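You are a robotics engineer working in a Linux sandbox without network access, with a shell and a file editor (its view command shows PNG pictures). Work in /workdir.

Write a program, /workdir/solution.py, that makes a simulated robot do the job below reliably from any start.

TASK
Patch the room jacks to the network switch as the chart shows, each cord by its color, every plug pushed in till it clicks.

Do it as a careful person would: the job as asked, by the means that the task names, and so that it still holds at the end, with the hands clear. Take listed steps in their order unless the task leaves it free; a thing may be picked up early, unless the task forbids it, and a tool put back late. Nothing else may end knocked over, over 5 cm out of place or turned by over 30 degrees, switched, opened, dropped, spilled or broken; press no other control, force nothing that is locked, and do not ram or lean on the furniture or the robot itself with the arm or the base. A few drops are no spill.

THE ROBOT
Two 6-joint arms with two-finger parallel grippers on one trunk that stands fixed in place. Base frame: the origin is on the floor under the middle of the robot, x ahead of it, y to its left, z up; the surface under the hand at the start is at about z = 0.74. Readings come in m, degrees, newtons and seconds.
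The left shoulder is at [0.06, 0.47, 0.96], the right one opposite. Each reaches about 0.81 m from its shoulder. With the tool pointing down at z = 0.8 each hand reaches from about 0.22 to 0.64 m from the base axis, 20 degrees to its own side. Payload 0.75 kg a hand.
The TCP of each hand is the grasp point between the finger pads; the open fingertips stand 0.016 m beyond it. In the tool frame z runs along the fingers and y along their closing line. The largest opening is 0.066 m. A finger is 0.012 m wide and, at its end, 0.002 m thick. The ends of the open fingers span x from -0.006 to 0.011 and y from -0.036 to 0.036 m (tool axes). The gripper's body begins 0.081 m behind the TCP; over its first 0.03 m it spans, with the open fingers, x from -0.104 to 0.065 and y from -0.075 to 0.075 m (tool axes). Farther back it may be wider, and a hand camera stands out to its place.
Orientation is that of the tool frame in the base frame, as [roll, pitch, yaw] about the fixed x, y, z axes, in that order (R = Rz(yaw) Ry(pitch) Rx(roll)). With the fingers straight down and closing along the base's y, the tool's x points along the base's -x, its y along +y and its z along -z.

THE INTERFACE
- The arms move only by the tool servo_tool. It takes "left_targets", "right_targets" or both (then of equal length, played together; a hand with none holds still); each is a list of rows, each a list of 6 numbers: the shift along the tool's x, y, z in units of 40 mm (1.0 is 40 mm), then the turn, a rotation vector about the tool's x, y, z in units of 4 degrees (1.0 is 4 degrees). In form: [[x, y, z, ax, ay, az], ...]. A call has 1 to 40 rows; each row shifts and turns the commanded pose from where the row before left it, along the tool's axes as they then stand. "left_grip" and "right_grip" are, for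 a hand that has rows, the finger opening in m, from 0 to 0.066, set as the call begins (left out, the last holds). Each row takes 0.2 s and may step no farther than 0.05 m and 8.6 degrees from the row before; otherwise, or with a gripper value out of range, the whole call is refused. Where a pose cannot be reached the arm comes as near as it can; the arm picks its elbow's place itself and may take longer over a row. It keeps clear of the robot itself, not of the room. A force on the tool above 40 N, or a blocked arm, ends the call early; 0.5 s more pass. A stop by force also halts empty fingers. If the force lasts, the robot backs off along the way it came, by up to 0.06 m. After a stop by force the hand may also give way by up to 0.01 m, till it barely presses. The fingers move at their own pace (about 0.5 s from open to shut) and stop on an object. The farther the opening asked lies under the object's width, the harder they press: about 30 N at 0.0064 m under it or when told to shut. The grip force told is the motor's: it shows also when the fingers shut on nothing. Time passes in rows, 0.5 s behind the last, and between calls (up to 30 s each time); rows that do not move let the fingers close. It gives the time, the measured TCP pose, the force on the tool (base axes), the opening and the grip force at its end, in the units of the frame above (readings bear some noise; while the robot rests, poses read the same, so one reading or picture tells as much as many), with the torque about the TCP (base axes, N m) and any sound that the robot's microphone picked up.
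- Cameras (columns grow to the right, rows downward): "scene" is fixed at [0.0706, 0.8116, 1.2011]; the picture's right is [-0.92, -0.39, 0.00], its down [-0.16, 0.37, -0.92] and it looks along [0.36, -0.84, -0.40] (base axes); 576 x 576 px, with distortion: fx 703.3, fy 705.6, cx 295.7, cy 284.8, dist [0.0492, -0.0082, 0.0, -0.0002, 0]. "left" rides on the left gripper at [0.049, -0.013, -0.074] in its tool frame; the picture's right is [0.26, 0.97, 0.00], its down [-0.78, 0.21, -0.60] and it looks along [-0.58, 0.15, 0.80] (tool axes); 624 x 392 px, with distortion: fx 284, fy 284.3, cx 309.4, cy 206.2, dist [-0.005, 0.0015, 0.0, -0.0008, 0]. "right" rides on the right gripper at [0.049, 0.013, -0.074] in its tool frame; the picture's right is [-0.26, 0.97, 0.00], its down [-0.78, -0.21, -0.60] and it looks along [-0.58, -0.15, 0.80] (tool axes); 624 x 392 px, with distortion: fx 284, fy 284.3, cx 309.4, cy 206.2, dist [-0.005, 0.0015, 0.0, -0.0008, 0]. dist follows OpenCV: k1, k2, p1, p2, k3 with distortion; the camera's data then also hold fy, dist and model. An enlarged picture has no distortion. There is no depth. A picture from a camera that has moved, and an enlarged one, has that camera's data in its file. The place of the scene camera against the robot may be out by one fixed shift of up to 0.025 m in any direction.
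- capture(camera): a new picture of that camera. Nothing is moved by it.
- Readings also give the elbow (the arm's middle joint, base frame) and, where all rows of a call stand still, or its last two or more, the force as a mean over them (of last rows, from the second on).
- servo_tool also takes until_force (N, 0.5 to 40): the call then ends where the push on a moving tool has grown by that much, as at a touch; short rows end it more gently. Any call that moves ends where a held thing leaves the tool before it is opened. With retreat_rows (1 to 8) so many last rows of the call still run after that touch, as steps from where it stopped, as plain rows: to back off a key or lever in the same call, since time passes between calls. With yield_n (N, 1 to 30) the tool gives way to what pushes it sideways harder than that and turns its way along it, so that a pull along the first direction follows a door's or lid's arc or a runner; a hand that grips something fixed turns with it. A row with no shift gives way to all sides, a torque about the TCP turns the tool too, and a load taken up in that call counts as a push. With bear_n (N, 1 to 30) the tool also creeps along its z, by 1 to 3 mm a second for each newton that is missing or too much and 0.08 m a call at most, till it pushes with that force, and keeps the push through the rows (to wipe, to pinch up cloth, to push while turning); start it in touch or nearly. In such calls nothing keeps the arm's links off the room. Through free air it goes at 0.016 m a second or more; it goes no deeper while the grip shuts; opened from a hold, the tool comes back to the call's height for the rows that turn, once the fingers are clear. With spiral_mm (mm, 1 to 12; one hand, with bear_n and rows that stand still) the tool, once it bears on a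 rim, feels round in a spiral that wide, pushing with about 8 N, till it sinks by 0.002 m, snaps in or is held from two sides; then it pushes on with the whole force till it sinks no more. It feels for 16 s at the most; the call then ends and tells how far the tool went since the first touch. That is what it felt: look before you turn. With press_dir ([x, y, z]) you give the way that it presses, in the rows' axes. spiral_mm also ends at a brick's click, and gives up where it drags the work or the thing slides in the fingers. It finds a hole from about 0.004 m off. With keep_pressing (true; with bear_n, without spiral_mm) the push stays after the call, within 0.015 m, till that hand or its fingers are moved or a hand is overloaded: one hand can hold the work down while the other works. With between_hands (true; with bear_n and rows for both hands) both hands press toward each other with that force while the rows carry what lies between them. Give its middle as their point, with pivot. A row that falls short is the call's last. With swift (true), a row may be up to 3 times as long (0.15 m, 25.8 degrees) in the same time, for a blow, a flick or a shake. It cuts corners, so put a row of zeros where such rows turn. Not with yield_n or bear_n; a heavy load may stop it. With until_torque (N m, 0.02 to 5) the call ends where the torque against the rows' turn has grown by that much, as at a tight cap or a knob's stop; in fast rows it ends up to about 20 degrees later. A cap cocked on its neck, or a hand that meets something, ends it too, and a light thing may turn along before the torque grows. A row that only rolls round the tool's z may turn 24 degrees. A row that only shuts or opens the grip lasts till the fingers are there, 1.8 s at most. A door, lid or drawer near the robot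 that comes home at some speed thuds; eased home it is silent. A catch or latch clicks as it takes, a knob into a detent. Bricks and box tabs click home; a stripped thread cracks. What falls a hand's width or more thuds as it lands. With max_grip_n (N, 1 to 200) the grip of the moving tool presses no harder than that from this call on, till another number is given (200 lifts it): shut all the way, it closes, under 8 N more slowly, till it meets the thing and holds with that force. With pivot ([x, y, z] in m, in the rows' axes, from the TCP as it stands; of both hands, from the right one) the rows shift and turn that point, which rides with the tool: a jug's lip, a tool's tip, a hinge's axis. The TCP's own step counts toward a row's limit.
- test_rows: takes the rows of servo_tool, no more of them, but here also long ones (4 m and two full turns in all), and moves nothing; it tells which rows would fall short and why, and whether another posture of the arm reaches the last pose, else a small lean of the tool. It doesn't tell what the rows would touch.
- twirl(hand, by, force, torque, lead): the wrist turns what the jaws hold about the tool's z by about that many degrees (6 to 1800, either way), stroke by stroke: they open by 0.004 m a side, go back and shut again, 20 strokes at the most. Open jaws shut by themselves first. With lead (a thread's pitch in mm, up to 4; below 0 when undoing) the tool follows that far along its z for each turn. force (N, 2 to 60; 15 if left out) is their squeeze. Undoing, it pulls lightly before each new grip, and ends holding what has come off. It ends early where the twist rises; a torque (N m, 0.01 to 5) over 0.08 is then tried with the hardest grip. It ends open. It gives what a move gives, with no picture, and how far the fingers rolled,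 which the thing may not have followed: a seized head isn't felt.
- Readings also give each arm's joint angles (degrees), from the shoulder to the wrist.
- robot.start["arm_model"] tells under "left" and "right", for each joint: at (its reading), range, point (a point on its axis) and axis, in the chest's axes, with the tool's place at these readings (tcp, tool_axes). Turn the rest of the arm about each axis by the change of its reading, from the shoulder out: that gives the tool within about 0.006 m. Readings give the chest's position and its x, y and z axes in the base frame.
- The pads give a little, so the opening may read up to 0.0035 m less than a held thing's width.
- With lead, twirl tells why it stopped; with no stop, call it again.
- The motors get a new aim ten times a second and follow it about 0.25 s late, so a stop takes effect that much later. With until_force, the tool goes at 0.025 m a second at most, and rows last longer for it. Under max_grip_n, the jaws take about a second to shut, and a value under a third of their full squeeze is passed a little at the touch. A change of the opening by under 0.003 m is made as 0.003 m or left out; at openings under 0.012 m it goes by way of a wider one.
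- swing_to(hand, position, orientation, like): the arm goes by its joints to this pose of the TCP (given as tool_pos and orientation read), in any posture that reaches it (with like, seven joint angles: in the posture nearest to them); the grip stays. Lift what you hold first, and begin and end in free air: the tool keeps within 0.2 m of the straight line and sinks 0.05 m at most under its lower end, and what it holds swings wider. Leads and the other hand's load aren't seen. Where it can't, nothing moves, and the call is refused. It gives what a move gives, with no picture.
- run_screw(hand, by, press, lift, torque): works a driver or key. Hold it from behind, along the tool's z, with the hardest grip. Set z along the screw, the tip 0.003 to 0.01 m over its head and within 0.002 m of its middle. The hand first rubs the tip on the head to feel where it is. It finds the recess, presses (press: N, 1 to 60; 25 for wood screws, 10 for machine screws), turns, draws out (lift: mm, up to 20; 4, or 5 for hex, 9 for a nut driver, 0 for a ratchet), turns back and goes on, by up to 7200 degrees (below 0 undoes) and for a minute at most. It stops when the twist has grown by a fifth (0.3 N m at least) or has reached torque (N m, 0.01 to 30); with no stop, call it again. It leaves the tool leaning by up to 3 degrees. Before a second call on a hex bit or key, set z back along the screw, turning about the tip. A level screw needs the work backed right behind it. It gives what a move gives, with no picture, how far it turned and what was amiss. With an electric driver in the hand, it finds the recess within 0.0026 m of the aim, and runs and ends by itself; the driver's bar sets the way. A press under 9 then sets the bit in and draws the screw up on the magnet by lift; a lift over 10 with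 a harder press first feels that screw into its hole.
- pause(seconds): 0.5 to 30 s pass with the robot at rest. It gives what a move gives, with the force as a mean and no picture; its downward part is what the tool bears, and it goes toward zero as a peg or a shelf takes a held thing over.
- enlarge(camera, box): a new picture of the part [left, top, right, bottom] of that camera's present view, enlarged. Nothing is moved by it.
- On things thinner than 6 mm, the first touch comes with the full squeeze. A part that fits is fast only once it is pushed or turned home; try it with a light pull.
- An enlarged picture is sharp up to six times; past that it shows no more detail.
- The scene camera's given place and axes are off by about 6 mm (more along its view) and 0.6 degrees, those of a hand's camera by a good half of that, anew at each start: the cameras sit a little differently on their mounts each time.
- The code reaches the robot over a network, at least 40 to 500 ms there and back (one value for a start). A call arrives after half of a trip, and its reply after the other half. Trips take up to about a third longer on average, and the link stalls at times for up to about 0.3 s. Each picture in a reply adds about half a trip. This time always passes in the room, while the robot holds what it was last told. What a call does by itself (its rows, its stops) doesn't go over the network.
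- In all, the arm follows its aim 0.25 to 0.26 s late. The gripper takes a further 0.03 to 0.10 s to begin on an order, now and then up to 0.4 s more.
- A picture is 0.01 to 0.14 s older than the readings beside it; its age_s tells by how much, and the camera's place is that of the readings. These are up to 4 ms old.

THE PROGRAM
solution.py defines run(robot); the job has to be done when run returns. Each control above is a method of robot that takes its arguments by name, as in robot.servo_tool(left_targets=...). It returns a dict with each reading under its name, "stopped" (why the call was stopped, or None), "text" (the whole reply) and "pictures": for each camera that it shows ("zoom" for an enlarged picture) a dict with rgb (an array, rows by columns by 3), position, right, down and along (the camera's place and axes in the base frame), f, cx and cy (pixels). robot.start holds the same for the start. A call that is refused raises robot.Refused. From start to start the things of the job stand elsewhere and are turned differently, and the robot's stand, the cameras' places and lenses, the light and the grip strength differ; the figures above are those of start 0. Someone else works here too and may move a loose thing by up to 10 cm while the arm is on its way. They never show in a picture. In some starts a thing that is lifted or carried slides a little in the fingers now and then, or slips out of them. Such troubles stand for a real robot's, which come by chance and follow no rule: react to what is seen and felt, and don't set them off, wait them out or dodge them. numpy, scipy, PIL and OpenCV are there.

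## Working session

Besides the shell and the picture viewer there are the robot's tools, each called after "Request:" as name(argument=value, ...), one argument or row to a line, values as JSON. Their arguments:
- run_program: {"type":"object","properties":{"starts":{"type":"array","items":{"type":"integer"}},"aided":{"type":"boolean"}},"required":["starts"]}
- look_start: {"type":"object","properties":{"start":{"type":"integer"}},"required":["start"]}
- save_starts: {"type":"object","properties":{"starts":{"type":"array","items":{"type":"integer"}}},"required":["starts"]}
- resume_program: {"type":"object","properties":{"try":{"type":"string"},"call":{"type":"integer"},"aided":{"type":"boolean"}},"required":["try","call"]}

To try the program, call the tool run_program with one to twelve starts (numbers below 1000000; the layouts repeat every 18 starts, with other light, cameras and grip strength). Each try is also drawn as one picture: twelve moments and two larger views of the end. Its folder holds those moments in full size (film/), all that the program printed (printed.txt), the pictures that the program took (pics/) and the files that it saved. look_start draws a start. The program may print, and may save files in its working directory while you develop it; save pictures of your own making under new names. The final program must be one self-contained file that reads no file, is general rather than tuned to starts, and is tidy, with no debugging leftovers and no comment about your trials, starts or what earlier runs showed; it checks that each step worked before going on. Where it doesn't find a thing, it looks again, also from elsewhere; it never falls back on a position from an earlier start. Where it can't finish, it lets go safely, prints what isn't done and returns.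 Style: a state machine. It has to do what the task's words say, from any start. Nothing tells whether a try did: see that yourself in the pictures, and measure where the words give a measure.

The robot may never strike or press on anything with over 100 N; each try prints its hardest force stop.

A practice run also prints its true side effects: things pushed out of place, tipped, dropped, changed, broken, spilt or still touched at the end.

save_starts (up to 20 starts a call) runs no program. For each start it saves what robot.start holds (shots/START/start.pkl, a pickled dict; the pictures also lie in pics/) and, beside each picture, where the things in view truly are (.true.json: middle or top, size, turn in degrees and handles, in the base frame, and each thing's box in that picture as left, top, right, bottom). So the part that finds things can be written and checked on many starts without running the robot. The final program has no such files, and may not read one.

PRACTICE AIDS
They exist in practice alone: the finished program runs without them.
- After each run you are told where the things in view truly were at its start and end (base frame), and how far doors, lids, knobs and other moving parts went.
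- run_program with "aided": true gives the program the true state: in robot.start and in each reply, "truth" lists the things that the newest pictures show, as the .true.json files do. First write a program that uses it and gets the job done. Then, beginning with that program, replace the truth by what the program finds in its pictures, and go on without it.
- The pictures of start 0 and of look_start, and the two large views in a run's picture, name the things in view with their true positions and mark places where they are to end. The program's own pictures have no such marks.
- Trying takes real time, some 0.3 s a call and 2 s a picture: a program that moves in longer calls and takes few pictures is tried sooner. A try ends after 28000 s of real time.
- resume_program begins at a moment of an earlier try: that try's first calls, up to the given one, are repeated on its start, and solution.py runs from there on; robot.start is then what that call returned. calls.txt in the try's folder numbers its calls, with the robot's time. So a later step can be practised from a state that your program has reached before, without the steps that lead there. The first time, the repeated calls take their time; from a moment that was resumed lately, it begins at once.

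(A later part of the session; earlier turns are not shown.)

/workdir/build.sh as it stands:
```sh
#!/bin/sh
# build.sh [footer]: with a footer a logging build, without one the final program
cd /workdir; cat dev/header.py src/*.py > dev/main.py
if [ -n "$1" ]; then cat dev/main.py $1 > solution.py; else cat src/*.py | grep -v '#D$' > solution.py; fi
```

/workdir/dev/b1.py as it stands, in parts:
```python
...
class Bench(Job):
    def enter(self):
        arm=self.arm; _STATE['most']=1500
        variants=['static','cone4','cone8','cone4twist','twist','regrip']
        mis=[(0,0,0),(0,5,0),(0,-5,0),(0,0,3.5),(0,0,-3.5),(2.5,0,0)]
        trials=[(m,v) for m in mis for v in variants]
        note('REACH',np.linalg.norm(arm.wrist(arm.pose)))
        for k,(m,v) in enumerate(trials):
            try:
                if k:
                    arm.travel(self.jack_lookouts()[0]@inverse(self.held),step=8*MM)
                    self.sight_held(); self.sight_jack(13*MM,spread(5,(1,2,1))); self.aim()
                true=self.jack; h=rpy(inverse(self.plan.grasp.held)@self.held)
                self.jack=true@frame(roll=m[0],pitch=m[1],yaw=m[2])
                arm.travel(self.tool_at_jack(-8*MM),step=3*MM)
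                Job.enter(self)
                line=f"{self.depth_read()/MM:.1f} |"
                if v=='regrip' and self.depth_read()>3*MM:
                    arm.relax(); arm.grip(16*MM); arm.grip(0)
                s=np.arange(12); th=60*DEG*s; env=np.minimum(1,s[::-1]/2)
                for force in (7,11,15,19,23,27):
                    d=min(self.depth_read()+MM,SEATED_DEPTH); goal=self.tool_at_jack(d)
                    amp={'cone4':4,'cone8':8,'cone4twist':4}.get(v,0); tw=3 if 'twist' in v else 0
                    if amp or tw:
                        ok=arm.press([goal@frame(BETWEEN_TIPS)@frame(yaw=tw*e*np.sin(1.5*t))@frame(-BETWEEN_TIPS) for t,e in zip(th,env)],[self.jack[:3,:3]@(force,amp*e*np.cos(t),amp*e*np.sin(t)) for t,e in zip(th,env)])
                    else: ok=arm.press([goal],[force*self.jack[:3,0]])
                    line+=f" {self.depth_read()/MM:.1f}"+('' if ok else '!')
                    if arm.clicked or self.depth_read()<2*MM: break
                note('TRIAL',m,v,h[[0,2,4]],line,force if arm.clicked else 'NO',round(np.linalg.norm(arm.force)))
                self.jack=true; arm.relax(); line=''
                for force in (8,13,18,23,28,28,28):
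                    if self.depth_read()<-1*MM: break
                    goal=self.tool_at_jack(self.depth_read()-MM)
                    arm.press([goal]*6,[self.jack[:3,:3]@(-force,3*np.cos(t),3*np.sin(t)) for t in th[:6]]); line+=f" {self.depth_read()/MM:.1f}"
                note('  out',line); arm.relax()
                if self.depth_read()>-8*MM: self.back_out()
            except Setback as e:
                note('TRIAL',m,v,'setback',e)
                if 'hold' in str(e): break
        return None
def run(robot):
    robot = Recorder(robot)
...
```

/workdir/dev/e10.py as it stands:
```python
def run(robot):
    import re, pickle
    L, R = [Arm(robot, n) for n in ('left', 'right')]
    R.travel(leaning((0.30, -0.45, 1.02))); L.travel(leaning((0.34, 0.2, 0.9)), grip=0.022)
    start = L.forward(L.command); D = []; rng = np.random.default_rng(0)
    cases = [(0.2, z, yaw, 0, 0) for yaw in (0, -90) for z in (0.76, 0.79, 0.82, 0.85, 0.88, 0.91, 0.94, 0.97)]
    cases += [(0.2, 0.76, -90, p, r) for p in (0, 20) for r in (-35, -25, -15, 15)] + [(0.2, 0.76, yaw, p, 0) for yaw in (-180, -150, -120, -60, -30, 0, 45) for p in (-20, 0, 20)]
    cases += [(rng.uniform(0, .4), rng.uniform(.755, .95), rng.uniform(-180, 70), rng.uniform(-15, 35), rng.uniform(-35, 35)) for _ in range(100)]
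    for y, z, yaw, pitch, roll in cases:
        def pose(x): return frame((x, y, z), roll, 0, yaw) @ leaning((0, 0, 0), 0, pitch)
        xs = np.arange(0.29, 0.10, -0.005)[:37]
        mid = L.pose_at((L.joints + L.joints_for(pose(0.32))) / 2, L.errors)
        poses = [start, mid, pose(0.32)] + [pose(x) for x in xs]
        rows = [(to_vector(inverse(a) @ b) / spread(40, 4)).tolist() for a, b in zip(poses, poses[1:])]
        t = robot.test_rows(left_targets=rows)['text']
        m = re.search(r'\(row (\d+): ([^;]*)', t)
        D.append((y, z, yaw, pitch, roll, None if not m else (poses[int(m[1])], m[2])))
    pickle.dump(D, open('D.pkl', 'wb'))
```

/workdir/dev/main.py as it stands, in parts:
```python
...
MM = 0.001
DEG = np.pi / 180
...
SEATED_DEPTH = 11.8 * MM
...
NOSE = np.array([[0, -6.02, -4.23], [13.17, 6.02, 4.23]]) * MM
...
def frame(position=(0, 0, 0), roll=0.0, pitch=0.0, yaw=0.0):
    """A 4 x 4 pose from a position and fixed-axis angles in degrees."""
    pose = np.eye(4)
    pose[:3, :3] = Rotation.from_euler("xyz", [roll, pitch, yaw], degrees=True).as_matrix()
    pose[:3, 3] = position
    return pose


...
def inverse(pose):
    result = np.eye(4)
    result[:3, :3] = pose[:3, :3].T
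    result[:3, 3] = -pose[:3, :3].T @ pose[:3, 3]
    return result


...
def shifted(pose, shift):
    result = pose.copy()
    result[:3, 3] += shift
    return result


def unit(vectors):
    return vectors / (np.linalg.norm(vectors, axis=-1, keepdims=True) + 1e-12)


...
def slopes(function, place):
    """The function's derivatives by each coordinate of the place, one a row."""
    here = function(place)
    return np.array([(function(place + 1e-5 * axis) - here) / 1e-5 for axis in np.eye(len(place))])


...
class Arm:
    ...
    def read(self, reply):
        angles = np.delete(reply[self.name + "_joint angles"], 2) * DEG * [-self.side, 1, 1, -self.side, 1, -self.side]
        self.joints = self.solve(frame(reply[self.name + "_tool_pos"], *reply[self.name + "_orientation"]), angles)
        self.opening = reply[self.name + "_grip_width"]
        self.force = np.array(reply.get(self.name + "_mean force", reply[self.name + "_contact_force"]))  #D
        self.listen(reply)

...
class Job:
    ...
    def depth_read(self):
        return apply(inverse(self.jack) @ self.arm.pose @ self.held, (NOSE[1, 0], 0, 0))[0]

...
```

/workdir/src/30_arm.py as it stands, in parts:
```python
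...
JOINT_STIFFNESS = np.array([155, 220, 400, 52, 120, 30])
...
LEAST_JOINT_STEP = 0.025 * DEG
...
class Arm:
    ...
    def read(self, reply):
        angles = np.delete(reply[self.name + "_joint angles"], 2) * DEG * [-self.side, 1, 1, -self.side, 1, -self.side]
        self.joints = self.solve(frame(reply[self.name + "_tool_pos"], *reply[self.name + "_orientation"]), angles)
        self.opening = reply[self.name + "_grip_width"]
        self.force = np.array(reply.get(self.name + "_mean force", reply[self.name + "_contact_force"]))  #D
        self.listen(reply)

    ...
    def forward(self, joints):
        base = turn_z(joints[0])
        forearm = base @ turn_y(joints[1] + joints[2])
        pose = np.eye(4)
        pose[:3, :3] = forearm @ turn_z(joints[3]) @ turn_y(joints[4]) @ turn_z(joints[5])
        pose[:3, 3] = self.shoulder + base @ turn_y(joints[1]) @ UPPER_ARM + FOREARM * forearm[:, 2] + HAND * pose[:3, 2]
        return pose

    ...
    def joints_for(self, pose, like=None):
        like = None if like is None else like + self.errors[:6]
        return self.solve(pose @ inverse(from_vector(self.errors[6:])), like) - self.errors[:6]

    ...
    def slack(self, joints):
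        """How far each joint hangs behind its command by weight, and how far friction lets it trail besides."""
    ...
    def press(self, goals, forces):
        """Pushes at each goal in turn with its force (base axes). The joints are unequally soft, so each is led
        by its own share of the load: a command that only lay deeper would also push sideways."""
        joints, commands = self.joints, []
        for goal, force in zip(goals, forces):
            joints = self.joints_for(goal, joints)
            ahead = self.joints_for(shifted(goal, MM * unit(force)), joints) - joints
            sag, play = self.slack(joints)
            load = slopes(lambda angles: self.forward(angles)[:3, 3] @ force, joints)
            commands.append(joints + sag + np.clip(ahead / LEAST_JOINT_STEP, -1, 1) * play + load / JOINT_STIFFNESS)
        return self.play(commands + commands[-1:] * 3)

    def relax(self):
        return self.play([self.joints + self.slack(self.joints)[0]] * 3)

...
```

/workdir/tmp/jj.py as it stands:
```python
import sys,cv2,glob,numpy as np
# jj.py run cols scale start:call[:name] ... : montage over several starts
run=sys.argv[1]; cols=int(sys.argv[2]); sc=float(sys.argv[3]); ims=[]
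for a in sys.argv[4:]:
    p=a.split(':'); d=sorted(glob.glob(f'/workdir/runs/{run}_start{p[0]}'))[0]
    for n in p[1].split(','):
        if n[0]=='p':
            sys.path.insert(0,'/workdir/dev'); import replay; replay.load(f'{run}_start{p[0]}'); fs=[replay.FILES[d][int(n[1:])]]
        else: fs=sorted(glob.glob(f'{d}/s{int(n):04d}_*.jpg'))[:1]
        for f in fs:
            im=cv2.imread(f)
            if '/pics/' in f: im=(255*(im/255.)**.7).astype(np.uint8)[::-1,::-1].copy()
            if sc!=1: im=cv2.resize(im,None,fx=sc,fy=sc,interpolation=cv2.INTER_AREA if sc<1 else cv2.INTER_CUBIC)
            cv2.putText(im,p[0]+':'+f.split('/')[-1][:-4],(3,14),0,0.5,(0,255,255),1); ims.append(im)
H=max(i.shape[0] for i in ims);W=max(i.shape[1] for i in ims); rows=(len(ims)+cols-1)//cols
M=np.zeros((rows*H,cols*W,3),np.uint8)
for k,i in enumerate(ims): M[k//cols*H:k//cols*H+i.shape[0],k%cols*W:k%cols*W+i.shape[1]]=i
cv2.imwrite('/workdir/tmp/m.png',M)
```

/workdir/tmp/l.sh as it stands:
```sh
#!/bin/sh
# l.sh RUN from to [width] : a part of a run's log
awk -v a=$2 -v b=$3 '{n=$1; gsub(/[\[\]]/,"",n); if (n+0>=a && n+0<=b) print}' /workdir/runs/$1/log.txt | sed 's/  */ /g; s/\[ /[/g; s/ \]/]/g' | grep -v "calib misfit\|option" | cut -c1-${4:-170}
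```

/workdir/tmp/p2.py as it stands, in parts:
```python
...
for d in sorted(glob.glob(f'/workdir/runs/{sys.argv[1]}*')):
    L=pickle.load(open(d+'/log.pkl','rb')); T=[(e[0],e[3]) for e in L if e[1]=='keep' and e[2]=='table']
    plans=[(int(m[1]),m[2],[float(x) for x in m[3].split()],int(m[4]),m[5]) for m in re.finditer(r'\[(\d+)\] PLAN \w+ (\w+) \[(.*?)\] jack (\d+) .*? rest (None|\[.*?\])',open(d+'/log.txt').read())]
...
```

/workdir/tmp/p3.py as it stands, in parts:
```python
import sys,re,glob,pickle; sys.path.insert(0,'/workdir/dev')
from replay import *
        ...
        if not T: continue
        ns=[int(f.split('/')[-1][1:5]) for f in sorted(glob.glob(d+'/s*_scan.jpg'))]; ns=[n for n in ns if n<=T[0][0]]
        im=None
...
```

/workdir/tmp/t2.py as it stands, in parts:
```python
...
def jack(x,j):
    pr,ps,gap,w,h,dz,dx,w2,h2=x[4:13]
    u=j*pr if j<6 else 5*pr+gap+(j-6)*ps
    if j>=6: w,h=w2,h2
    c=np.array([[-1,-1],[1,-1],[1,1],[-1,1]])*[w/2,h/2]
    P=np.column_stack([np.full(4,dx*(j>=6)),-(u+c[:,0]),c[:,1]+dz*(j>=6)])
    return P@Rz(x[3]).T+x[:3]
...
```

```bash
cd /workdir; for s in 39 42; do grep -h "TRIAL\|REACH\|  out" runs/028_start$s/log.txt | sed 's/  */ /g' | cut -c1-150 | head -70; done
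```

```text
[67] REACH 0.4006400580230374
[74] TRIAL (0, 0, 0) static [ 0.6 0.7 -0.6] 5.2 | 6.4 7.4 8.1 11.2 19 22
[78] out 10.1 6.3 -7.9
[91] TRIAL (0, 0, 0) cone4 [ 0.6 0.8 -0.8] 5.0 | 7.2 9.0 12.1 15 26
[96] out 11.4 10.4 7.9 -8.8
[109] TRIAL (0, 0, 0) cone8 [ 0.8 1.3 -3.4] 4.8 | 7.5 9.4 12.1 15 23
[114] out 11.8 9.9 3.7 -17.4
[127] TRIAL (0, 0, 0) cone4twist [ 0.8 1.2 -3.4] 5.3 | 7.2 9.5 12.6 15 32
[132] out 11.8 10.4 1.5 -20.0
[146] TRIAL (0, 0, 0) twist [ 0.6 1.2 -3.4] 4.5 | 7.4 9.1 10.9 13.3 19 28
[150] out 12.1 9.8 -7.2
[169] TRIAL (0, 0, 0) regrip [ 0.4 1. -2.4] 3.7 | 5.2 7.3 8.2 11.2 19 26
[173] out 9.1 4.9 -11.5
[189] TRIAL (0, 5, 0) static [ 0.3 0.6 -3. ] 4.4 | 4.7 6.1 6.3 6.2! 6.7 6.6! NO 41
[192] out 3.3 -4.9
[210] TRIAL (0, 5, 0) cone4 [-0. 0.6 -3.8] 4.6 | 5.4 6.6 6.9 6.9! 7.8 7.9! NO 5
[213] out 4.5 -4.6
[230] TRIAL (0, 5, 0) cone8 [-0.6 0.5 -5.2] 4.3 | 5.2 5.5 7.5 10.0 11.8! 23 5
[234] out 11.2 8.9 -4.0
[252] TRIAL (0, 5, 0) cone4twist [-0.7 1.1 -8.2] 5.5 | 6.6 7.5 8.8 8.5! 10.1 9.7! NO 5
[255] out 7.1 -2.2
[273] TRIAL (0, 5, 0) twist [ -2. 0.9 -10.9] 4.2 | 6.3 7.1 8.0 8.0! 8.2! 8.5! NO 6
[276] out 5.8 -3.0
[281] TRIAL (0, 5, 0) regrip setback the hand has no room at the jack
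[283] TRIAL (0, -5, 0) static setback the hand has no room at the jack
[285] TRIAL (0, -5, 0) cone4 setback the hand has no room at the jack
[287] TRIAL (0, -5, 0) cone8 setback the hand has no room at the jack
[289] TRIAL (0, -5, 0) cone4twist setback the hand has no room at the jack
[291] TRIAL (0, -5, 0) twist setback the hand has no room at the jack
[293] TRIAL (0, -5, 0) regrip setback the hand has no room at the jack
[295] TRIAL (0, 0, 3.5) static setback the hand has no room at the jack
[297] TRIAL (0, 0, 3.5) cone4 setback the hand has no room at the jack
[299] TRIAL (0, 0, 3.5) cone8 setback the hand has no room at the jack
[301] TRIAL (0, 0, 3.5) cone4twist setback the hand has no room at the jack
[303] TRIAL (0, 0, 3.5) twist setback the hand has no room at the jack
[305] TRIAL (0, 0, 3.5) regrip setback the hand has no room at the jack
[307] TRIAL (0, 0, -3.5) static setback the hand has no room at the jack
[309] TRIAL (0, 0, -3.5) cone4 setback the hand has no room at the jack
[311] TRIAL (0, 0, -3.5) cone8 setback the hand has no room at the jack
[313] TRIAL (0, 0, -3.5) cone4twist setback the hand has no room at the jack
[315] TRIAL (0, 0, -3.5) twist setback the hand has no room at the jack
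[317] TRIAL (0, 0, -3.5) regrip setback the hand has no room at the jack
[319] TRIAL (2.5, 0, 0) static setback the hand has no room at the jack
[321] TRIAL (2.5, 0, 0) cone4 setback the hand has no room at the jack
[323] TRIAL (2.5, 0, 0) cone8 setback the hand has no room at the jack
[325] TRIAL (2.5, 0, 0) cone4twist setback the hand has no room at the jack
[327] TRIAL (2.5, 0, 0) twist setback the hand has no room at the jack
[329] TRIAL (2.5, 0, 0) regrip setback the hand has no room at the jack
[65] REACH 0.5087759318876031
[72] TRIAL (0, 0, 0) static [-1.6 2.3 -1.1] 5.2 | 5.4 5.6 6.6 10.9 19 27
[75] out 10.0 -12.4
[87] TRIAL (0, 0, 0) cone4 [-1.7 2.8 -3.9] 5.2 | 8.2 12.0 11 15
[90] out 9.8 -15.3
[102] TRIAL (0, 0, 0) cone8 [-1.6 2.8 -3.7] 5.1 | 7.8 12.2 11 13
[105] out 10.5 -11.2
[117] TRIAL (0, 0, 0) cone4twist [-1.7 2.5 -2.5] 6.5 | 10.4 13.6 11 18
[120] out 11.3 -13.1
[132] TRIAL (0, 0, 0) twist [-1.6 2.5 -2.7] 6.4 | 9.2 13.2 11 22
[135] out 9.6 -16.5
[151] TRIAL (0, 0, 0) regrip [-1.6 2.5 -2.8] 6.7 | 7.3 8.9 12.4 15 25
[154] out 9.8 -16.0
[170] TRIAL (0, 5, 0) static [-1.6 2.4 -3.2] 6.7 | 6.9 7.1 9.5 9.8 9.8 9.4! NO 3
[173] out 7.1 -15.8
[176] TRIAL (0, 5, 0) cone4 setback the hand has no room at the jack
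[178] TRIAL (0, 5, 0) cone8 setback the hand has no room at the jack
[180] TRIAL (0, 5, 0) cone4twist setback the hand has no room at the jack
[182] TRIAL (0, 5, 0) twist setback the hand has no room at the jack
[184] TRIAL (0, 5, 0) regrip setback the hand has no room at the jack
[186] TRIAL (0, -5, 0) static setback the hand has no room at the jack
[188] TRIAL (0, -5, 0) cone4 setback the hand has no room at the jack
[190] TRIAL (0, -5, 0) cone8 setback the hand has no room at the jack
[192] TRIAL (0, -5, 0) cone4twist setback the hand has no room at the jack
[194] TRIAL (0, -5, 0) twist setback the hand has no room at the jack
[196] TRIAL (0, -5, 0) regrip setback the hand has no room at the jack
[198] TRIAL (0, 0, 3.5) static setback the hand has no room at the jack
[200] TRIAL (0, 0, 3.5) cone4 setback the hand has no room at the jack
[202] TRIAL (0, 0, 3.5) cone8 setback the hand has no room at the jack
[204] TRIAL (0, 0, 3.5) cone4twist setback the hand has no room at the jack
[206] TRIAL (0, 0, 3.5) twist setback the hand has no room at the jack
[208] TRIAL (0, 0, 3.5) regrip setback the hand has no room at the jack
[210] TRIAL (0, 0, -3.5) static setback the hand has no room at the jack
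[212] TRIAL (0, 0, -3.5) cone4 setback the hand has no room at the jack
[214] TRIAL (0, 0, -3.5) cone8 setback the hand has no room at the jack
[216] TRIAL (0, 0, -3.5) cone4twist setback the hand has no room at the jack
[218] TRIAL (0, 0, -3.5) twist setback the hand has no room at the jack
[220] TRIAL (0, 0, -3.5) regrip setback the hand has no room at the jack
[222] TRIAL (2.5, 0, 0) static setback the hand has no room at the jack
[224] TRIAL (2.5, 0, 0) cone4 setback the hand has no room at the jack
[226] TRIAL (2.5, 0, 0) cone8 setback the hand has no room at the jack
[228] TRIAL (2.5, 0, 0) cone4twist setback the hand has no room at the jack
[230] TRIAL (2.5, 0, 0) twist setback the hand has no room at the jack
[232] TRIAL (2.5, 0, 0) regrip setback the hand has no room at the jack
```

```bash
cd /workdir && cat > tmp/p4.py <<'EOF'
import sys,re,glob,numpy as np
rows=[]
for d in sorted(glob.glob(f'/workdir/runs/{sys.argv[1]}*')):
    cur=None; st=''; first=None
    for l in open(d+'/log.txt'):
        l=re.sub(r'\s+',' ',l.strip()); n=l.split(']')[0][1:]
        if 'STATE' in l: st=l.split()[-1]
        arr=[[float(x) for x in a.split()] for a in re.findall(r'\[([-\d\. e]+)\]',l)[1:]] if ' tip ' in l or ' held [' in l or ' jack [' in l or ' PLAN' in l else None
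        if ' PLAN ' in l: m=re.match(r'\[(\d+)\] PLAN (\w)\w+ (\w+) .*? jack (\d+) grasp \[(.*?)\]',l); plan=f"{m[2].upper()}{m[4]:>2} g{int(arr[1][0])},{int(-arr[1][1])}"
        elif ' held [' in l: held=arr[0]
        elif ' jack [' in l:
            if st=='find_jack': first=arr[0]+[float(x) for x in l.split(']')[-1].split()]
            else: second=arr[0]+[float(x) for x in l.split(']')[-1].split()]
        elif ' tip in ' in l: cur=dict(tag=f"{d[-2:]}:{n} {plan}",held=held,first=first,second=second,depth=[],click=None,s=int(d[-2:])); rows.append(cur)
        elif ' tip ' in l:
            cur['depth'].append(arr[0][0]); cur['last']=arr[0]
            if 'True' in l and ' N ' in l: cur['click']=int(l.split()[2])
for r in sorted(rows,key=lambda r:r['first'][4]):
    print(r['tag'].ljust(20),'jp %.1f n%d'%(r['first'][4],r['first'][8]),'hp %.0f'%r['held'][4],'dz %.1f'%r['second'][2],'circ %.1f'%r['depth'][0],r['click'] or 'NO %.1f'%r['depth'][-1])
EOF
python3 tmp/p4.py 027 | awk '{print $1,$(NF>13?5:5),$0}' | cut -d' ' -f3- | paste - - | cut -c1-140
```

```text
34:209 R 8 g0,25     jp -2.1 n59 hp -4 dz -0.7 circ 5.7 15	37:304 L 0 g0,25     jp -2.1 n44 hp -1 dz -0.4 circ 4.3 27
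37:430 L10 g0,32     jp -2.1 n55 hp -5 dz 4.0 circ 4.0 NO 10.3	34:299 R 6 g8,18     jp -2.0 n62 hp -4 dz -0.0 circ 5.7 19
34:87 R 7 g-8,25     jp -1.9 n61 hp -1 dz 0.6 circ 6.1 23	36:196 L 8 g0,18     jp -1.9 n67 hp -0 dz -0.0 circ 4.9 15
37:114 L 7 g0,25     jp -1.9 n64 hp -0 dz -0.8 circ 3.4 23	37:248 L 6 g0,25     jp -1.9 n42 hp -0 dz -0.8 circ 4.7 19
45:170 R 7 g0,38     jp -1.9 n64 hp -1 dz 4.0 circ 1.9 NO 4.7	37:179 L 1 g8,18     jp -1.8 n64 hp -1 dz -0.6 circ 4.9 27
37:415 L10 g0,32     jp -1.8 n64 hp -0 dz 0.1 circ 3.1 NO 4.7	38:157 R 8 g0,18     jp -1.8 n64 hp -1 dz -1.0 circ 4.7 19
38:216 R 6 g0,32     jp -1.8 n62 hp -6 dz -1.3 circ 2.7 23	45:209 R 7 g0,38     jp -1.8 n64 hp -10 dz 4.0 circ 4.4 NO 7.6
36:402 L 6 g0,18     jp -1.7 n42 hp -1 dz -0.1 circ 4.2 23	37:337 L 5 g0,25     jp -1.7 n62 hp -1 dz 0.2 circ 2.1 27
45:185 R 7 g0,38     jp -1.7 n60 hp -5 dz -0.0 circ 0.9 NO 1.4	36:74 L 7 g-22,18    jp -1.6 n71 hp -2 dz -0.2 circ 3.2 NO 6.5
36:437 L 0 g28,18    jp -1.6 n44 hp -1 dz -0.0 circ 4.5 19	38:100 R 7 g-16,25   jp -1.6 n64 hp -2 dz -0.4 circ 5.0 19
40:369 R10 g0,25     jp -1.6 n44 hp 13 dz -0.3 circ 5.3 19	45:197 R 7 g0,38     jp -1.6 n52 hp -10 dz 1.5 circ -2.3 NO -2.5
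34:355 L 0 g0,38     jp -1.5 n46 hp -4 dz 0.4 circ 5.2 15	36:145 L 1 g0,18     jp -1.5 n64 hp -1 dz 0.2 circ 6.1 15
37:148 L 3 g0,25     jp -1.5 n64 hp 13 dz -0.0 circ 5.4 15	38:189 R 6 g0,32     jp -1.5 n62 hp 0 dz -0.4 circ 3.0 NO 5.6
38:204 R 6 g0,32     jp -1.5 n62 hp -4 dz -1.0 circ -0.5 NO -0.4	40:241 R 8 g0,25     jp -1.5 n64 hp -1 dz 0.4 circ 4.6 19
36:253 L 5 g-8,18    jp -1.4 n62 hp -4 dz -0.1 circ 4.7 15	40:422 R 6 g0,38     jp -1.4 n62 hp -4 dz -0.0 circ 7.0 19
40:457 L 0 g8,18     jp -1.4 n57 hp -1 dz -0.0 circ 6.3 27	34:146 L 1 g0,25     jp -1.3 n69 hp -1 dz -0.2 circ 4.0 23
35:76 L 1 g16,25     jp -1.3 n67 hp -2 dz -0.1 circ 4.5 19	35:434 L 0 g0,25     jp -1.3 n54 hp -2 dz -0.6 circ 4.1 23
40:67 L 1 g22,18     jp -1.3 n78 hp -2 dz -0.7 circ 4.4 19	40:150 R 7 g-8,38    jp -1.3 n50 hp -5 dz -0.0 circ 6.3 15
41:120 R 8 g0,25     jp -1.3 n64 hp -4 dz -0.1 circ 4.0 23	43:196 L 1 g8,18     jp -1.3 n73 hp -1 dz -0.0 circ 6.1 15
44:162 R 8 g0,25     jp -1.3 n64 hp 0 dz 0.2 circ 4.8 23	44:430 R10 g0,32     jp -1.3 n44 hp 2 dz 0.5 circ -0.3 NO -0.2
35:110 L 8 g0,32     jp -1.2 n60 hp -1 dz 0.0 circ 5.1 19	36:337 R10 g0,25     jp -1.2 n44 hp 6 dz 0.8 circ 7.0 19
39:823 L 6 g8,32     jp -1.2 n42 hp -1 dz -0.0 circ 6.2 15	41:155 R 7 g-16,25   jp -1.2 n64 hp 0 dz 0.1 circ 5.8 23
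41:303 L 0 g0,18     jp -1.2 n44 hp -0 dz 0.2 circ 4.6 23	45:113 L 8 g0,38     jp -1.2 n64 hp 0 dz 0.1 circ 6.0 15
35:402 L 6 g0,25     jp -1.1 n44 hp -0 dz -0.1 circ 4.9 19	38:276 L 0 g-16,32   jp -1.1 n47 hp 0 dz 0.2 circ 5.2 15
39:137 L 7 g-8,18    jp -1.1 n64 hp -0 dz -0.4 circ 5.7 19	39:854 L 0 g0,18     jp -1.1 n44 hp 6 dz 0.4 circ 6.0 15
41:268 R 6 g0,32     jp -1.1 n62 hp -13 dz -0.3 circ 5.5 19	43:345 L 6 g16,25    jp -1.1 n49 hp 0 dz -0.1 circ 4.5 23
44:194 R 7 g-8,25    jp -1.1 n64 hp -1 dz -0.5 circ 5.3 23	37:215 L 8 g16,38    jp -1.0 n62 hp 6 dz 0.1 circ 5.4 23
39:102 L 8 g0,38     jp -1.0 n60 hp 2 dz 0.2 circ 4.2 27	41:208 L 3 g0,38     jp -1.0 n64 hp 2 dz 0.4 circ 4.3 19
45:79 L 1 g8,18      jp -1.0 n64 hp -4 dz -0.7 circ 4.5 19	35:215 L 7 g0,32     jp -0.9 n63 hp 2 dz -0.0 circ 6.6 15
39:68 L 1 g0,25      jp -0.9 n64 hp -1 dz -0.6 circ 4.8 19	40:205 L 3 g-8,25    jp -0.9 n60 hp 5 dz 0.0 circ 4.7 23
41:62 L 1 g8,18      jp -0.9 n64 hp -1 dz 0.3 circ 3.4 23	42:66 L 7 g-8,18     jp -0.9 n70 hp -1 dz -1.0 circ 4.9 23
39:170 L 3 g0,18     jp -0.8 n64 hp -1 dz -0.5 circ 6.1 19	41:336 L 5 g0,25     jp -0.8 n62 hp -0 dz -0.5 circ 4.0 19
43:233 L 8 g0,25     jp -0.8 n57 hp 11 dz -0.0 circ 4.9 19	43:312 L 7 g-8,25    jp -0.8 n66 hp -2 dz -0.7 circ 5.1 19
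34:386 L 5 g-8,38    jp -0.7 n53 hp -0 dz -0.7 circ 2.5 NO 4.1	38:64 L 1 g28,18     jp -0.7 n83 hp -2 dz -0.1 circ 4.5 19
42:263 L 8 g0,32     jp -0.7 n50 hp 10 dz -0.3 circ 5.6 11	43:109 L10 g16,25    jp -0.7 n64 hp -1 dz 0.3 circ 6.2 19
44:264 L 3 g-8,25    jp -0.7 n68 hp 3 dz 0.7 circ 6.0 19	34:264 L 3 g0,25     jp -0.6 n64 hp -4 dz 0.2 circ 3.9 23
35:296 L 3 g0,18     jp -0.6 n60 hp 14 dz -0.1 circ 3.8 23	35:612 L10 g22,32    jp -0.6 n64 hp 1 dz 0.3 circ 4.4 19
34:400 L 5 g-8,38    jp -0.5 n61 hp -4 dz 0.0 circ 4.8 19	42:205 L 1 g0,18     jp -0.5 n64 hp -0 dz 0.7 circ 6.3 15
44:249 L 3 g-8,25    jp -0.5 n62 hp 7 dz 0.5 circ 3.5 NO 5.2	44:386 R 6 g16,25    jp -0.5 n52 hp -1 dz 0.6 circ 4.5 23
39:232 L 5 g0,25     jp -0.4 n62 hp -0 dz -0.8 circ 4.1 19	40:295 L 5 g8,18     jp -0.4 n62 hp -4 dz -0.6 circ 3.6 27
42:100 L 3 g0,25     jp -0.4 n64 hp -1 dz 0.3 circ 6.1 19	42:468 L10 g0,32     jp -0.4 n64 hp -0 dz -0.0 circ 6.6 15
43:586 L 3 g-22,25   jp -0.4 n64 hp 5 dz 0.1 circ 6.8 15	43:75 L 5 g16,32     jp -0.3 n56 hp -1 dz -0.4 circ 5.4 11
44:77 L 1 g0,25      jp -0.3 n55 hp -0 dz 0.8 circ 5.1 27	44:442 R10 g0,32     jp -0.3 n30 hp 2 dz -0.1 circ -2.0 NO -1.9
35:491 L 5 g0,32     jp -0.2 n62 hp -0 dz -0.9 circ 4.2 19	44:298 L 5 g0,32     jp -0.2 n50 hp -0 dz 0.4 circ 6.2 23
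44:466 R10 g0,32     jp -0.2 n31 hp 1 dz 0.5 circ -2.7 NO -2.7	44:454 R10 g0,32     jp -0.1 n30 hp 1 dz -0.4 circ -2.3 NO -2.3
42:354 L 5 g-22,25   jp -0.0 n62 hp -0 dz -1.0 circ 1.4 NO 1.5	44:478 R10 g0,32     jp -0.0 n32 hp 1 dz -1.0 circ -2.5 NO -2.5
38:315 L 5 g0,25     jp 0.1 n62 hp -1 dz 0.7 circ 5.6 15	42:366 L 5 g-22,25   jp 0.1 n62 hp -5 dz 0.7 circ 4.5 23
39:565 R10 g0,18     jp 0.3 n32 hp 14 dz -0.0 circ 4.8 19	35:529 L10 g16,38    jp 1.9 n57 hp 27 dz 0.3 circ -1.6 NO -1.6
```

```bash
cd /workdir && python3 - <<'EOF'
s=open('src/30_arm.py').read()
old=s[s.index("        joints, commands = self.joints, []\n        for goal, force"):s.index("    def relax(self)")]
new='''        joints, commands = self.joints, []
        for goal, force in zip(goals, forces):
            before, joints = joints, self.joints_for(goal, joints)
            ahead = self.joints_for(shifted(goal, MM * unit(force)), joints) - before
            sag, play = self.slack(joints)
            load = slopes(lambda angles: self.forward(angles)[:3, 3] @ force, joints)
            commands.append(joints + sag + np.clip(ahead / LEAST_JOINT_STEP, -1, 1) * play + load / JOINT_STIFFNESS)
        return self.play(commands + commands[-1:] * 3)

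'''
open('src/30_arm.py','w').write(s.replace(old,new))
b=open('dev/b1.py').read()
b=b.replace("variants=['static','cone4','cone8','cone4twist','twist','regrip']","variants=['cone4','rock4','light']; self.table.clearance=lambda *a:1")
b=b.replace("mis=[(0,0,0),(0,5,0),(0,-5,0),(0,0,3.5),(0,0,-3.5),(2.5,0,0)]","mis=[(0,-2,0),(0,3,0),(0,-5,0),(0,5,0),(0,-7.5,0),(0,-1,3.5),(0,-1,-3.5),(2.5,-1,0)]")
old=b[b.index("                if v=='regrip'"):b.index("                    line+=f\" {self.depth_read()/MM:.1f}\"+(")]
new='''                if v=='light': arm.read(self.robot.servo_tool(**{arm.name+'_targets':[[0]*6]*3,arm.name+'_grip':0.0},max_grip_n=14))
                s=np.arange(1,17); th=60*DEG*s; env=np.minimum(1,s[::-1]/3-1/3)
                for force in (7,11,15,19,23,27):
                    d=min(self.depth_read()+MM,SEATED_DEPTH); A=4*(v=='rock4'); mid=frame((-3*MM,0,0))
                    ok=arm.press([self.jack@frame((d/2,0,0))@frame(pitch=A*np.sin(22.5*DEG*k))@frame((d/2-NOSE[1,0],0,0))@inverse(self.held) for k in s],[self.jack[:3,:3]@(force,4*e*np.cos(t),4*e*np.sin(t)) for t,e in zip(th,env)])
'''
b=b.replace(old,new).replace("self.jack=true; arm.relax(); line=''","self.jack=true; arm.relax(); line=''\n                if v=='light': arm.read(self.robot.servo_tool(**{arm.name+'_targets':[[0]*6]*3,arm.name+'_grip':0.0},max_grip_n=200))")
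b=b.replace("                if 'hold' in str(e): break","                if 'hold' in str(e) or 'badly' in str(e): break")
b=b.replace("        return None\ndef run","        self.report=lambda:0\n        return None\ndef run")
open('dev/b1.py','w').write(b)
EOF
./build.sh dev/b1.py
```

```text
(no output)
```

Request:
run_program(
  starts=[39,41],
)

```text
start 39: the program ran to its end; ended at 893 s after 422 calls; force stops 18, the hardest at 40 N; side effects: patch red b is still touched; picture: runs/029_start39/film.png
truly, at the start (base frame, m): blue patch cord middle [0.396, -0.031, 0.744]; blue plug middle [0.306, 0.057, 0.746], turned 34.0 degrees; blue plug middle [0.34, 0.077, 0.747], turned 40.0 degrees; red patch cord middle [0.368, 0.303, 0.743]; red plug middle [0.423, 0.198, 0.747], turned -139.0 degrees; red plug middle [0.459, 0.214, 0.746], turned -144.0 degrees; green patch cord middle [0.419, -0.02, 0.745]; green plug middle [0.394, 0.102, 0.746], turned -2.0 degrees; green plug middle [0.442, 0.103, 0.746], turned 2.0 degrees; yellow patch cord middle [0.391, 0.291, 0.745]; yellow plug middle [0.311, 0.199, 0.747], turned 153.0 degrees; yellow plug middle [0.349, 0.172, 0.746], turned 153.0 degrees; chrome sleeve middle [0.36, 0.53, 0.763], turned -90.0 degrees; red scrap tray middle [0.49, 0.56, 0.754], turned -90.0 degrees; worn brown cartridge middle [0.378, 0.61, 0.783], turned -90.0 degrees; black border strip middle [0.335, -0.315, 0.747], turned -90.0 degrees
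truly, at the end (base frame, m): blue patch cord middle [0.396, -0.031, 0.744]; blue plug middle [0.306, 0.057, 0.746], turned 34.0 degrees; blue plug middle [0.34, 0.077, 0.747], turned 40.0 degrees; red patch cord middle [0.345, 0.276, 0.755]; red plug middle [0.427, 0.176, 0.746], turned -131.0 degrees; red plug middle [0.462, 0.261, 0.792], turned -89.0 degrees; green patch cord middle [0.419, -0.02, 0.745]; green plug middle [0.394, 0.102, 0.746], turned -2.0 degrees; green plug middle [0.442, 0.103, 0.746], turned 2.0 degrees; yellow patch cord middle [0.259, 0.307, 0.74]; yellow plug middle [0.309, 0.193, 0.746], turned -150.0 degrees; yellow plug middle [0.352, 0.224, 0.746], turned -142.0 degrees; green tile spacer middle [0.345, -0.428, 0.753], turned -90.0 degrees; green tile spacer middle [0.345, -0.481, 0.753], turned -90.0 degrees; chrome sleeve middle [0.36, 0.53, 0.763], turned -90.0 degrees; black border strip middle [0.335, -0.315, 0.747], turned -90.0 degrees

start 41: the program ran to its end; ended at 843 s after 380 calls; force stops 20, the hardest at 40 N; side effects: patch red b is still touched; picture: runs/029_start41/film.png
truly, at the start (base frame, m): blue patch cord middle [0.305, -0.141, 0.743]; blue plug middle [0.266, -0.023, 0.746], turned 7.0 degrees; blue plug middle [0.313, -0.017, 0.746], turned 7.0 degrees; red patch cord middle [0.386, 0.226, 0.743]; red plug middle [0.352, 0.106, 0.746], turned 176.0 degrees; red plug middle [0.4, 0.102, 0.746], turned 176.0 degrees; green patch cord middle [0.402, -0.223, 0.743]; green plug middle [0.348, -0.11, 0.746], turned 15.0 degrees; green plug middle [0.394, -0.098, 0.746], turned 15.0 degrees; yellow patch cord middle [0.294, 0.232, 0.743]; yellow plug middle [0.247,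 0.117, 0.746], turned 168.0 degrees; yellow plug middle [0.294, 0.107, 0.746], turned 168.0 degrees; beige star tile middle [0.37, -0.385, 0.745], turned -89.0 degrees; chrome sleeve middle [0.31, 0.43, 0.763], turned -90.0 degrees; black border strip middle [0.285, -0.415, 0.747], turned -90.0 degrees; black and red corner tile middle [0.46, -0.385, 0.745], turned -88.0 degrees
truly, at the end (base frame, m): blue patch cord middle [0.305, -0.141, 0.743]; blue plug middle [0.266, -0.023, 0.746], turned 7.0 degrees; blue plug middle [0.313, -0.017, 0.746], turned 7.0 degrees; red patch cord middle [0.354, 0.233, 0.754]; red plug middle [0.353, 0.107, 0.746], turned -173.0 degrees; red plug middle [0.43, 0.168, 0.791], turned -89.0 degrees; green patch cord middle [0.402, -0.223, 0.743]; green plug middle [0.348, -0.11, 0.746], turned 15.0 degrees; green plug middle [0.394, -0.098, 0.746], turned 15.0 degrees; yellow patch cord middle [0.29, 0.233, 0.743]; yellow plug middle [0.247, 0.117, 0.746], turned 168.0 degrees; yellow plug middle [0.294, 0.107, 0.746], turned 168.0 degrees; black border strip middle [0.285, -0.415, 0.747], turned -90.0 degrees; green tile spacer middle [0.295, -0.528, 0.753], turned -90.0 degrees; plain red tile middle [0.37, -0.47, 0.745], turned -3.0 degrees; beige star tile middle [0.37, -0.385, 0.745], turned -89.0 degrees
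```

```bash
cd /workdir; for s in 39 41; do grep -h "TRIAL\|REACH" runs/029_start$s/log.txt | sed 's/  */ /g' | cut -c1-150 | head -70; done
```

```text
[67] REACH 0.40251438572956827
[73] TRIAL (0, -2, 0) cone4 [-0.4 -1. -0.7] 6.1 | 8.0 10.7 13.0 15 28
[91] TRIAL (0, -2, 0) rock4 [-0.4 -0.9 -0.7] 4.5 | 6.7 9.2 12.8 15 21
[110] TRIAL (0, -2, 0) light [-0.8 -0.7 0.1] 5.5 | 7.9 9.7 13.4 15 22
[130] TRIAL (0, 3, 0) cone4 [-1.4 -0.9 1.3] 5.4 | 6.3 6.7 8.4 11.9 19 22
[148] TRIAL (0, 3, 0) rock4 [-1.3 -0.4 -1.1] 5.7 | 7.7 9.1 12.8 15 26
[168] TRIAL (0, 3, 0) light [-1.6 0. -3.5] 4.8 | 6.4 8.7 12.5 15 20
[188] TRIAL (0, -5, 0) cone4 [-2. 0.5 -5.6] 4.3 | 5.7 6.9 8.1 12.1 19 20
[206] TRIAL (0, -5, 0) rock4 [ -2. 1.5 -10.1] 3.5 | 6.4 10.1 13.5 15 29
[226] TRIAL (0, -5, 0) light [-2.3 1.3 -8.7] 3.9 | 6.2 8.2 11.6 14.1 19 22
[248] TRIAL (0, 5, 0) cone4 [-3.1 0.3 -7.3] 4.0 | 5.6 5.9 6.8 7.2 7.0! 7.1! NO 6
[269] TRIAL (0, 5, 0) rock4 [-3.1 0.6 -9.2] 4.5 | 6.9 8.9 7.5! 7.1! 7.3! 7.3! NO 11
[290] TRIAL (0, 5, 0) light [ -1.8 0.3 -12.4] 5.4 | 7.3 7.7 7.3! 7.7 7.3! 7.3! NO 8
[310] TRIAL (0, -7.5, 0) cone4 [ -1.8 1. -16.2] 3.4 | 4.2 6.2 6.9 12.7 19 18
[327] TRIAL (0, -7.5, 0) rock4 [ -1.2 0.5 -15.9] 3.1 | 6.3 9.2 13.8 15 27
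[346] TRIAL (0, -7.5, 0) light [ 0.5 0.2 -15.2] 3.4 | 6.5 9.5 14.6 15 13
[368] TRIAL (0, -1, 3.5) cone4 [ 1. -0.2 -17. ] 4.2 | 6.1 7.8 10.4 10.3! 10.5! 10.6! NO 5
[388] TRIAL (0, -1, 3.5) rock4 [ 1.7 -0.7 -15.8] 5.8 | 7.7 9.5 10.2! 10.3! 10.8! 23 10
[411] TRIAL (0, -1, 3.5) light [ 1.7 -0.8 -15.9] 5.3 | 7.6 8.9 11.5 11.9! 11.9! 12.4! NO 6
[422] TRIAL (0, -1, -3.5) cone4 setback the plug sits badly in the fingers
[61] REACH 0.4307716125024482
[70] TRIAL (0, -2, 0) cone4 [-0. 1.9 -1.1] 3.5 | 3.9 5.0 5.5 6.3 11.4 13.3! 27 4
[89] TRIAL (0, -2, 0) rock4 [-0.7 1.9 -1.4] 3.2 | 6.7 8.8 12.5 15 29
[108] TRIAL (0, -2, 0) light [-1. 2.4 -1.4] 3.4 | 5.9 8.1 13.6 15 15
[132] TRIAL (0, 3, 0) cone4 [-2.7 2.4 -2. ] 4.3 | 6.3 7.9 9.3 11.1 10.7! 10.7! NO 7
[152] TRIAL (0, 3, 0) rock4 [-2.4 2.5 -4.2] 5.1 | 8.2 7.5! 7.2! 7.5! 7.8! 7.9! NO 11
[174] TRIAL (0, 3, 0) light [-1.8 2.5 -4.1] 4.4 | 6.4 7.7 9.4 9.4! 9.4! 9.4! NO 6
[194] TRIAL (0, -5, 0) cone4 [-2.3 2.4 -7.1] 3.4 | 5.5 6.0 6.5 11.7 19 26
[211] TRIAL (0, -5, 0) rock4 [-2.7 2.3 -5.6] 3.4 | 6.4 8.8 12.2 15 26
[233] TRIAL (0, -5, 0) light [-1.6 1.8 -4.8] 2.5 | 3.7 6.5 9.0 13.5 14.5 14.2! NO 3
[256] TRIAL (0, 5, 0) cone4 [-3.2 -0.5 -5.4] 3.9 | 6.2 6.3 6.4 6.0! 6.0! 6.0! NO 7
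[273] TRIAL (0, 5, 0) rock4 [ -3.4 0.4 -10.3] 1.7 | 2.0 2.3 0.2! NO 12
[289] TRIAL (0, 5, 0) light [ -3.4 0.9 -13.3] -1.1 | -0.7 NO 13
[309] TRIAL (0, -7.5, 0) cone4 [-3.2 0.2 -9.1] 2.5 | 3.4 5.6 6.1 9.8 11.6! 11.6! NO 2
[327] TRIAL (0, -7.5, 0) rock4 [-1.8 -0.9 -7.8] 2.6 | 5.8 9.1 12.5 15 28
[349] TRIAL (0, -7.5, 0) light [-0.1 -0.7 -8.7] 3.2 | 6.5 9.4 11.7 14.9 16.1 16.3 NO 25
[371] TRIAL (0, -1, 3.5) cone4 [-3.9 -3.3 -9.2] 4.8 | 6.5 6.7 7.1 7.2 6.8! 7.0! NO 5
[380] TRIAL (0, -1, 3.5) rock4 setback the plug sits badly in the fingers
```

```bash
cd /workdir && for s in 34 38 41 42 44 39; do ls runs/027_start$s/s*_scan.jpg | sed 's/.*\/s0*//; s/_scan.jpg//' | tr '\n' ' ' | cut -c1-330; echo; done; python3 tmp/jj.py 027 3 0.75 34:457 38:355 41:346,347 42:104,108 44:398 39:344 43:376
```

```text
33 63 99 123 158 179 187 219 239 276 310 331 365 411 437 440 443 457 460 462 464 466 468 470 472 474 476 478 480 482 484 486 488 490 492 494 496 498 

35 75 79 111 115 134 168 228 252 255 286 288 290 293 325 328 331 335 355 358 360 362 364 366 368 370 372 374 376 378 380 382 385 387 389 391 393 395 397 399 401 

31 39 74 77 95 99 132 135 167 186 219 244 279 282 315 347 350 353 356 359 362 365 368 371 374 377 380 383 386 389 392 395 398 401 404 407 410 

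38 78 111 113 115 118 120 122 125 129 131 134 136 138 157 161 163 166 168 170 173 175 177 180 182 184 215 218 220 223 225 227 230 232 234 237 239 241 272 275 277 280 282 284 287 289 291 294 296 298 308 310 312 315 317 319 322 324 326 329 331 333 378 381 383 386 388 390 393 395 397 400 402 404 421 424 426 429 431 433 436 438 440 

33 56 90 93 95 117 136 139 141 174 206 227 275 277 310 312 334 337 363 398 401 403 405 407 409 491 497 500 503 506 509 512 515 518 521 524 527 530 533 

40 79 115 148 181 186 189 192 194 196 199 201 204 207 209 211 243 246 249 252 254 257 260 262 280 283 286 289 291 308 310 313 316 318 334 337 340 343 345 361 364 367 370 372 375 378 380 396 399 402 405 407 410 413 415 429 432 435 438 440 443 446 448 464 467 470 473 475 495 499 518 539 543 576 580 582 585 587 589 592 595 597 600 
```

View /workdir/tmp/m.png

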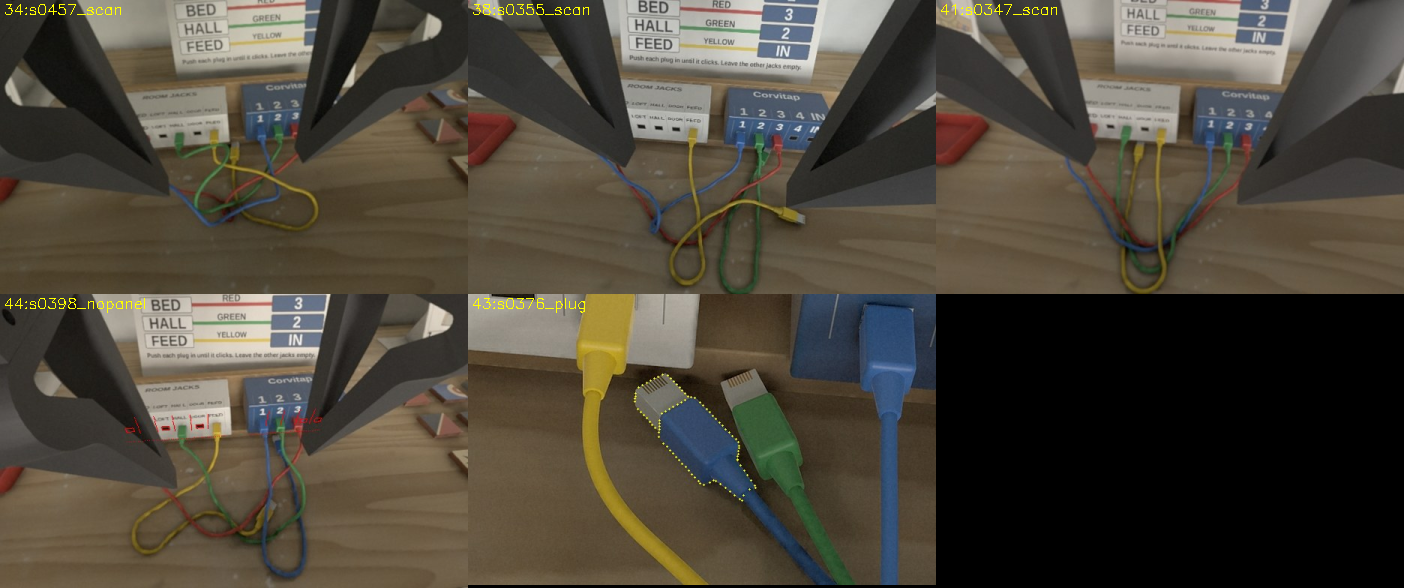

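```bash
cd /workdir && cat > tmp/p5.py <<'EOF'
import sys,re,glob,pickle,numpy as np
sys.path.insert(0,'/workdir/dev')
from main import *
rows=[]
for d in sorted(glob.glob(f'/workdir/runs/{sys.argv[1]}*')):
    L={e[0]:e for e in pickle.load(open(d+'/log.pkl','rb')) if e[1]!='keep'}
    for l in open(d+'/log.txt'):
        l=re.sub(r'\s+',' ',l.strip())
        if ' tip ' not in l: continue
        n=int(l.split(']')[0][1:]); arr=[[float(x) for x in a.split()] for a in re.findall(r'\[([-\d\. e]+)\]',l)[1:]]
        h='left' if 'left_targets' in L[n][2] else 'right'; r=L[n][3]; T=frame(r[h+'_tool_pos'],*r[h+'_orientation'])
        reach=np.linalg.norm(T[:3,3]-.2*T[:3,2]-[.06,.47*(1 if h=='left' else -1),.96])
        if ' tip in' in l: cur=dict(reach=reach,y=arr[0][1],z=arr[0][2],ex=[],click=0,s=d[-2:],stop=0); rows.append(cur)
        elif ' N ' in l:
            f=int(l.split()[2]); cur['ex'].append(np.linalg.norm(arr[1])-f); cur['stop']|=bool(r['stopped'])
            if 'True' in l: cur['click']=f
for lo,hi in((.3,.45),(.45,.5),(.5,.52),(.52,.54),(.54,.555),(.555,.57),(.57,.7)):
    R=[r for r in rows if lo<=r['reach']<hi]
    if R: print(lo,hi,len(R),'fail',sum(not r['click'] for r in R),'stop',sum(r['stop'] for r in R),'y %.1f z %.1f+-%.1f'%(np.std([r['y'] for r in R]),np.mean([r['z'] for r in R]),np.std([r['z'] for r in R])),'excess %.0f'%np.mean([max(r['ex']) for r in R]),'click %.0f'%np.mean([r['click'] for r in R if r['click']] or [0]))
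EOF
python3 tmp/p5.py 027; grep -h "landed" runs/027*/log.txt | sed 's/  */ /g; s/\[ /[/g' | awk '{gsub(/[\[\]]/,""); print int($5+20.5)-20}' | sort -n | uniq -c | tr '\n' ' '; echo;  grep -h " held \[" runs/027*/log.txt | sed 's/  */ /g; s/\[ /[/g' | awk '{gsub(/[\[\]]/,""); if ($9>0.7) print int($5+20.5)-20}' | sort -n | uniq -c | tr '\n' ' '
```

```text
0.3 0.45 34 fail 6 stop 2 y 1.6 z -0.3+-0.7 excess 12 click 19
0.45 0.5 23 fail 1 stop 2 y 0.5 z 0.2+-1.0 excess 16 click 20
0.5 0.52 13 fail 1 stop 3 y 0.8 z 0.1+-1.0 excess 17 click 19
0.52 0.54 10 fail 3 stop 1 y 0.9 z 0.0+-0.8 excess 14 click 19
0.54 0.555 5 fail 1 stop 2 y 0.4 z 0.2+-0.9 excess 20 click 22
0.555 0.57 4 fail 0 stop 1 y 0.6 z -0.3+-1.4 excess 21 click 19
0.57 0.7 7 fail 6 stop 3 y 1.2 z -1.3+-2.9 excess 22 click 19
      2 -13       1 -11       1 -10       2 -9       1 -8       2 -6       3 -5       1 -4       6 -3      15 -2      33 -1      70 0      20 1       2 2       3 3 
      2 -8       1 -6       6 -5      11 -4      22 -3      25 -2      58 -1      58 0      52 1      26 2       8 3       1 5 
```

```bash
cd /workdir && grep -h "heard" runs/028*/log.txt runs/029*/log.txt runs/027*/log.txt | sed 's/.*heard/heard/' | cut -c1-60 | sort | uniq -c; tmp/l.sh 028_start42 66 80 140 | grep -v travel; grep -h "closed" runs/027*/log.txt | awk '{printf "%.0f\n", $3*1000}' | sort -n | uniq -c | tr '\n' ' '; python3 tmp/jj.py 027 3 0.75 42:111,113,115,118,120,122 39:337,340,343
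```

```text
     32 heard: pop']
      5 heard: snap', 'stopped in row 3 (left hand): the force on th
      1 heard: snap', 'stopped in row 3 (right hand): the force on t
      1 heard: snap', 'stopped in row 4 (left hand): the force on th
      1 heard: snap', 'stopped in row 4 (right hand): the force on t
      1 heard: snap', 'stopped in row 5 (left hand): the force on th
      1 heard: snap', 'stopped in row 7 (left hand): the force on th
    100 heard: snap']
      1 heard: thud']
[67] tip in [0.6 -0.5 -0.2 -0.1 0. 0.] [3. -5. -1.] False
[68] tip circle [5.2 -0.3 -0.2 0.1 -0.2 -0.1] [-4. -1. 4.] False
[72] !! ['heard: snap']
[72] TRIAL (0, 0, 0) static [-1.6 2.3 -1.1] 5.2 | 5.4 5.6 6.6 10.9 19 27
[75] !! ['heard: pop']
[75] out 10.0 -12.4
[78] held [-1.5 0.3 2.6 -0.1 -3.9 0.2] 0.91 0.26948573270367615
[79] jack [-1. -0.2 0.9 0.1 -1. 0.2] 1.0 1.0 64
      7 0       2 2       3 5       1 6      12 7       7 8     118 13       1 14       1 15 
```

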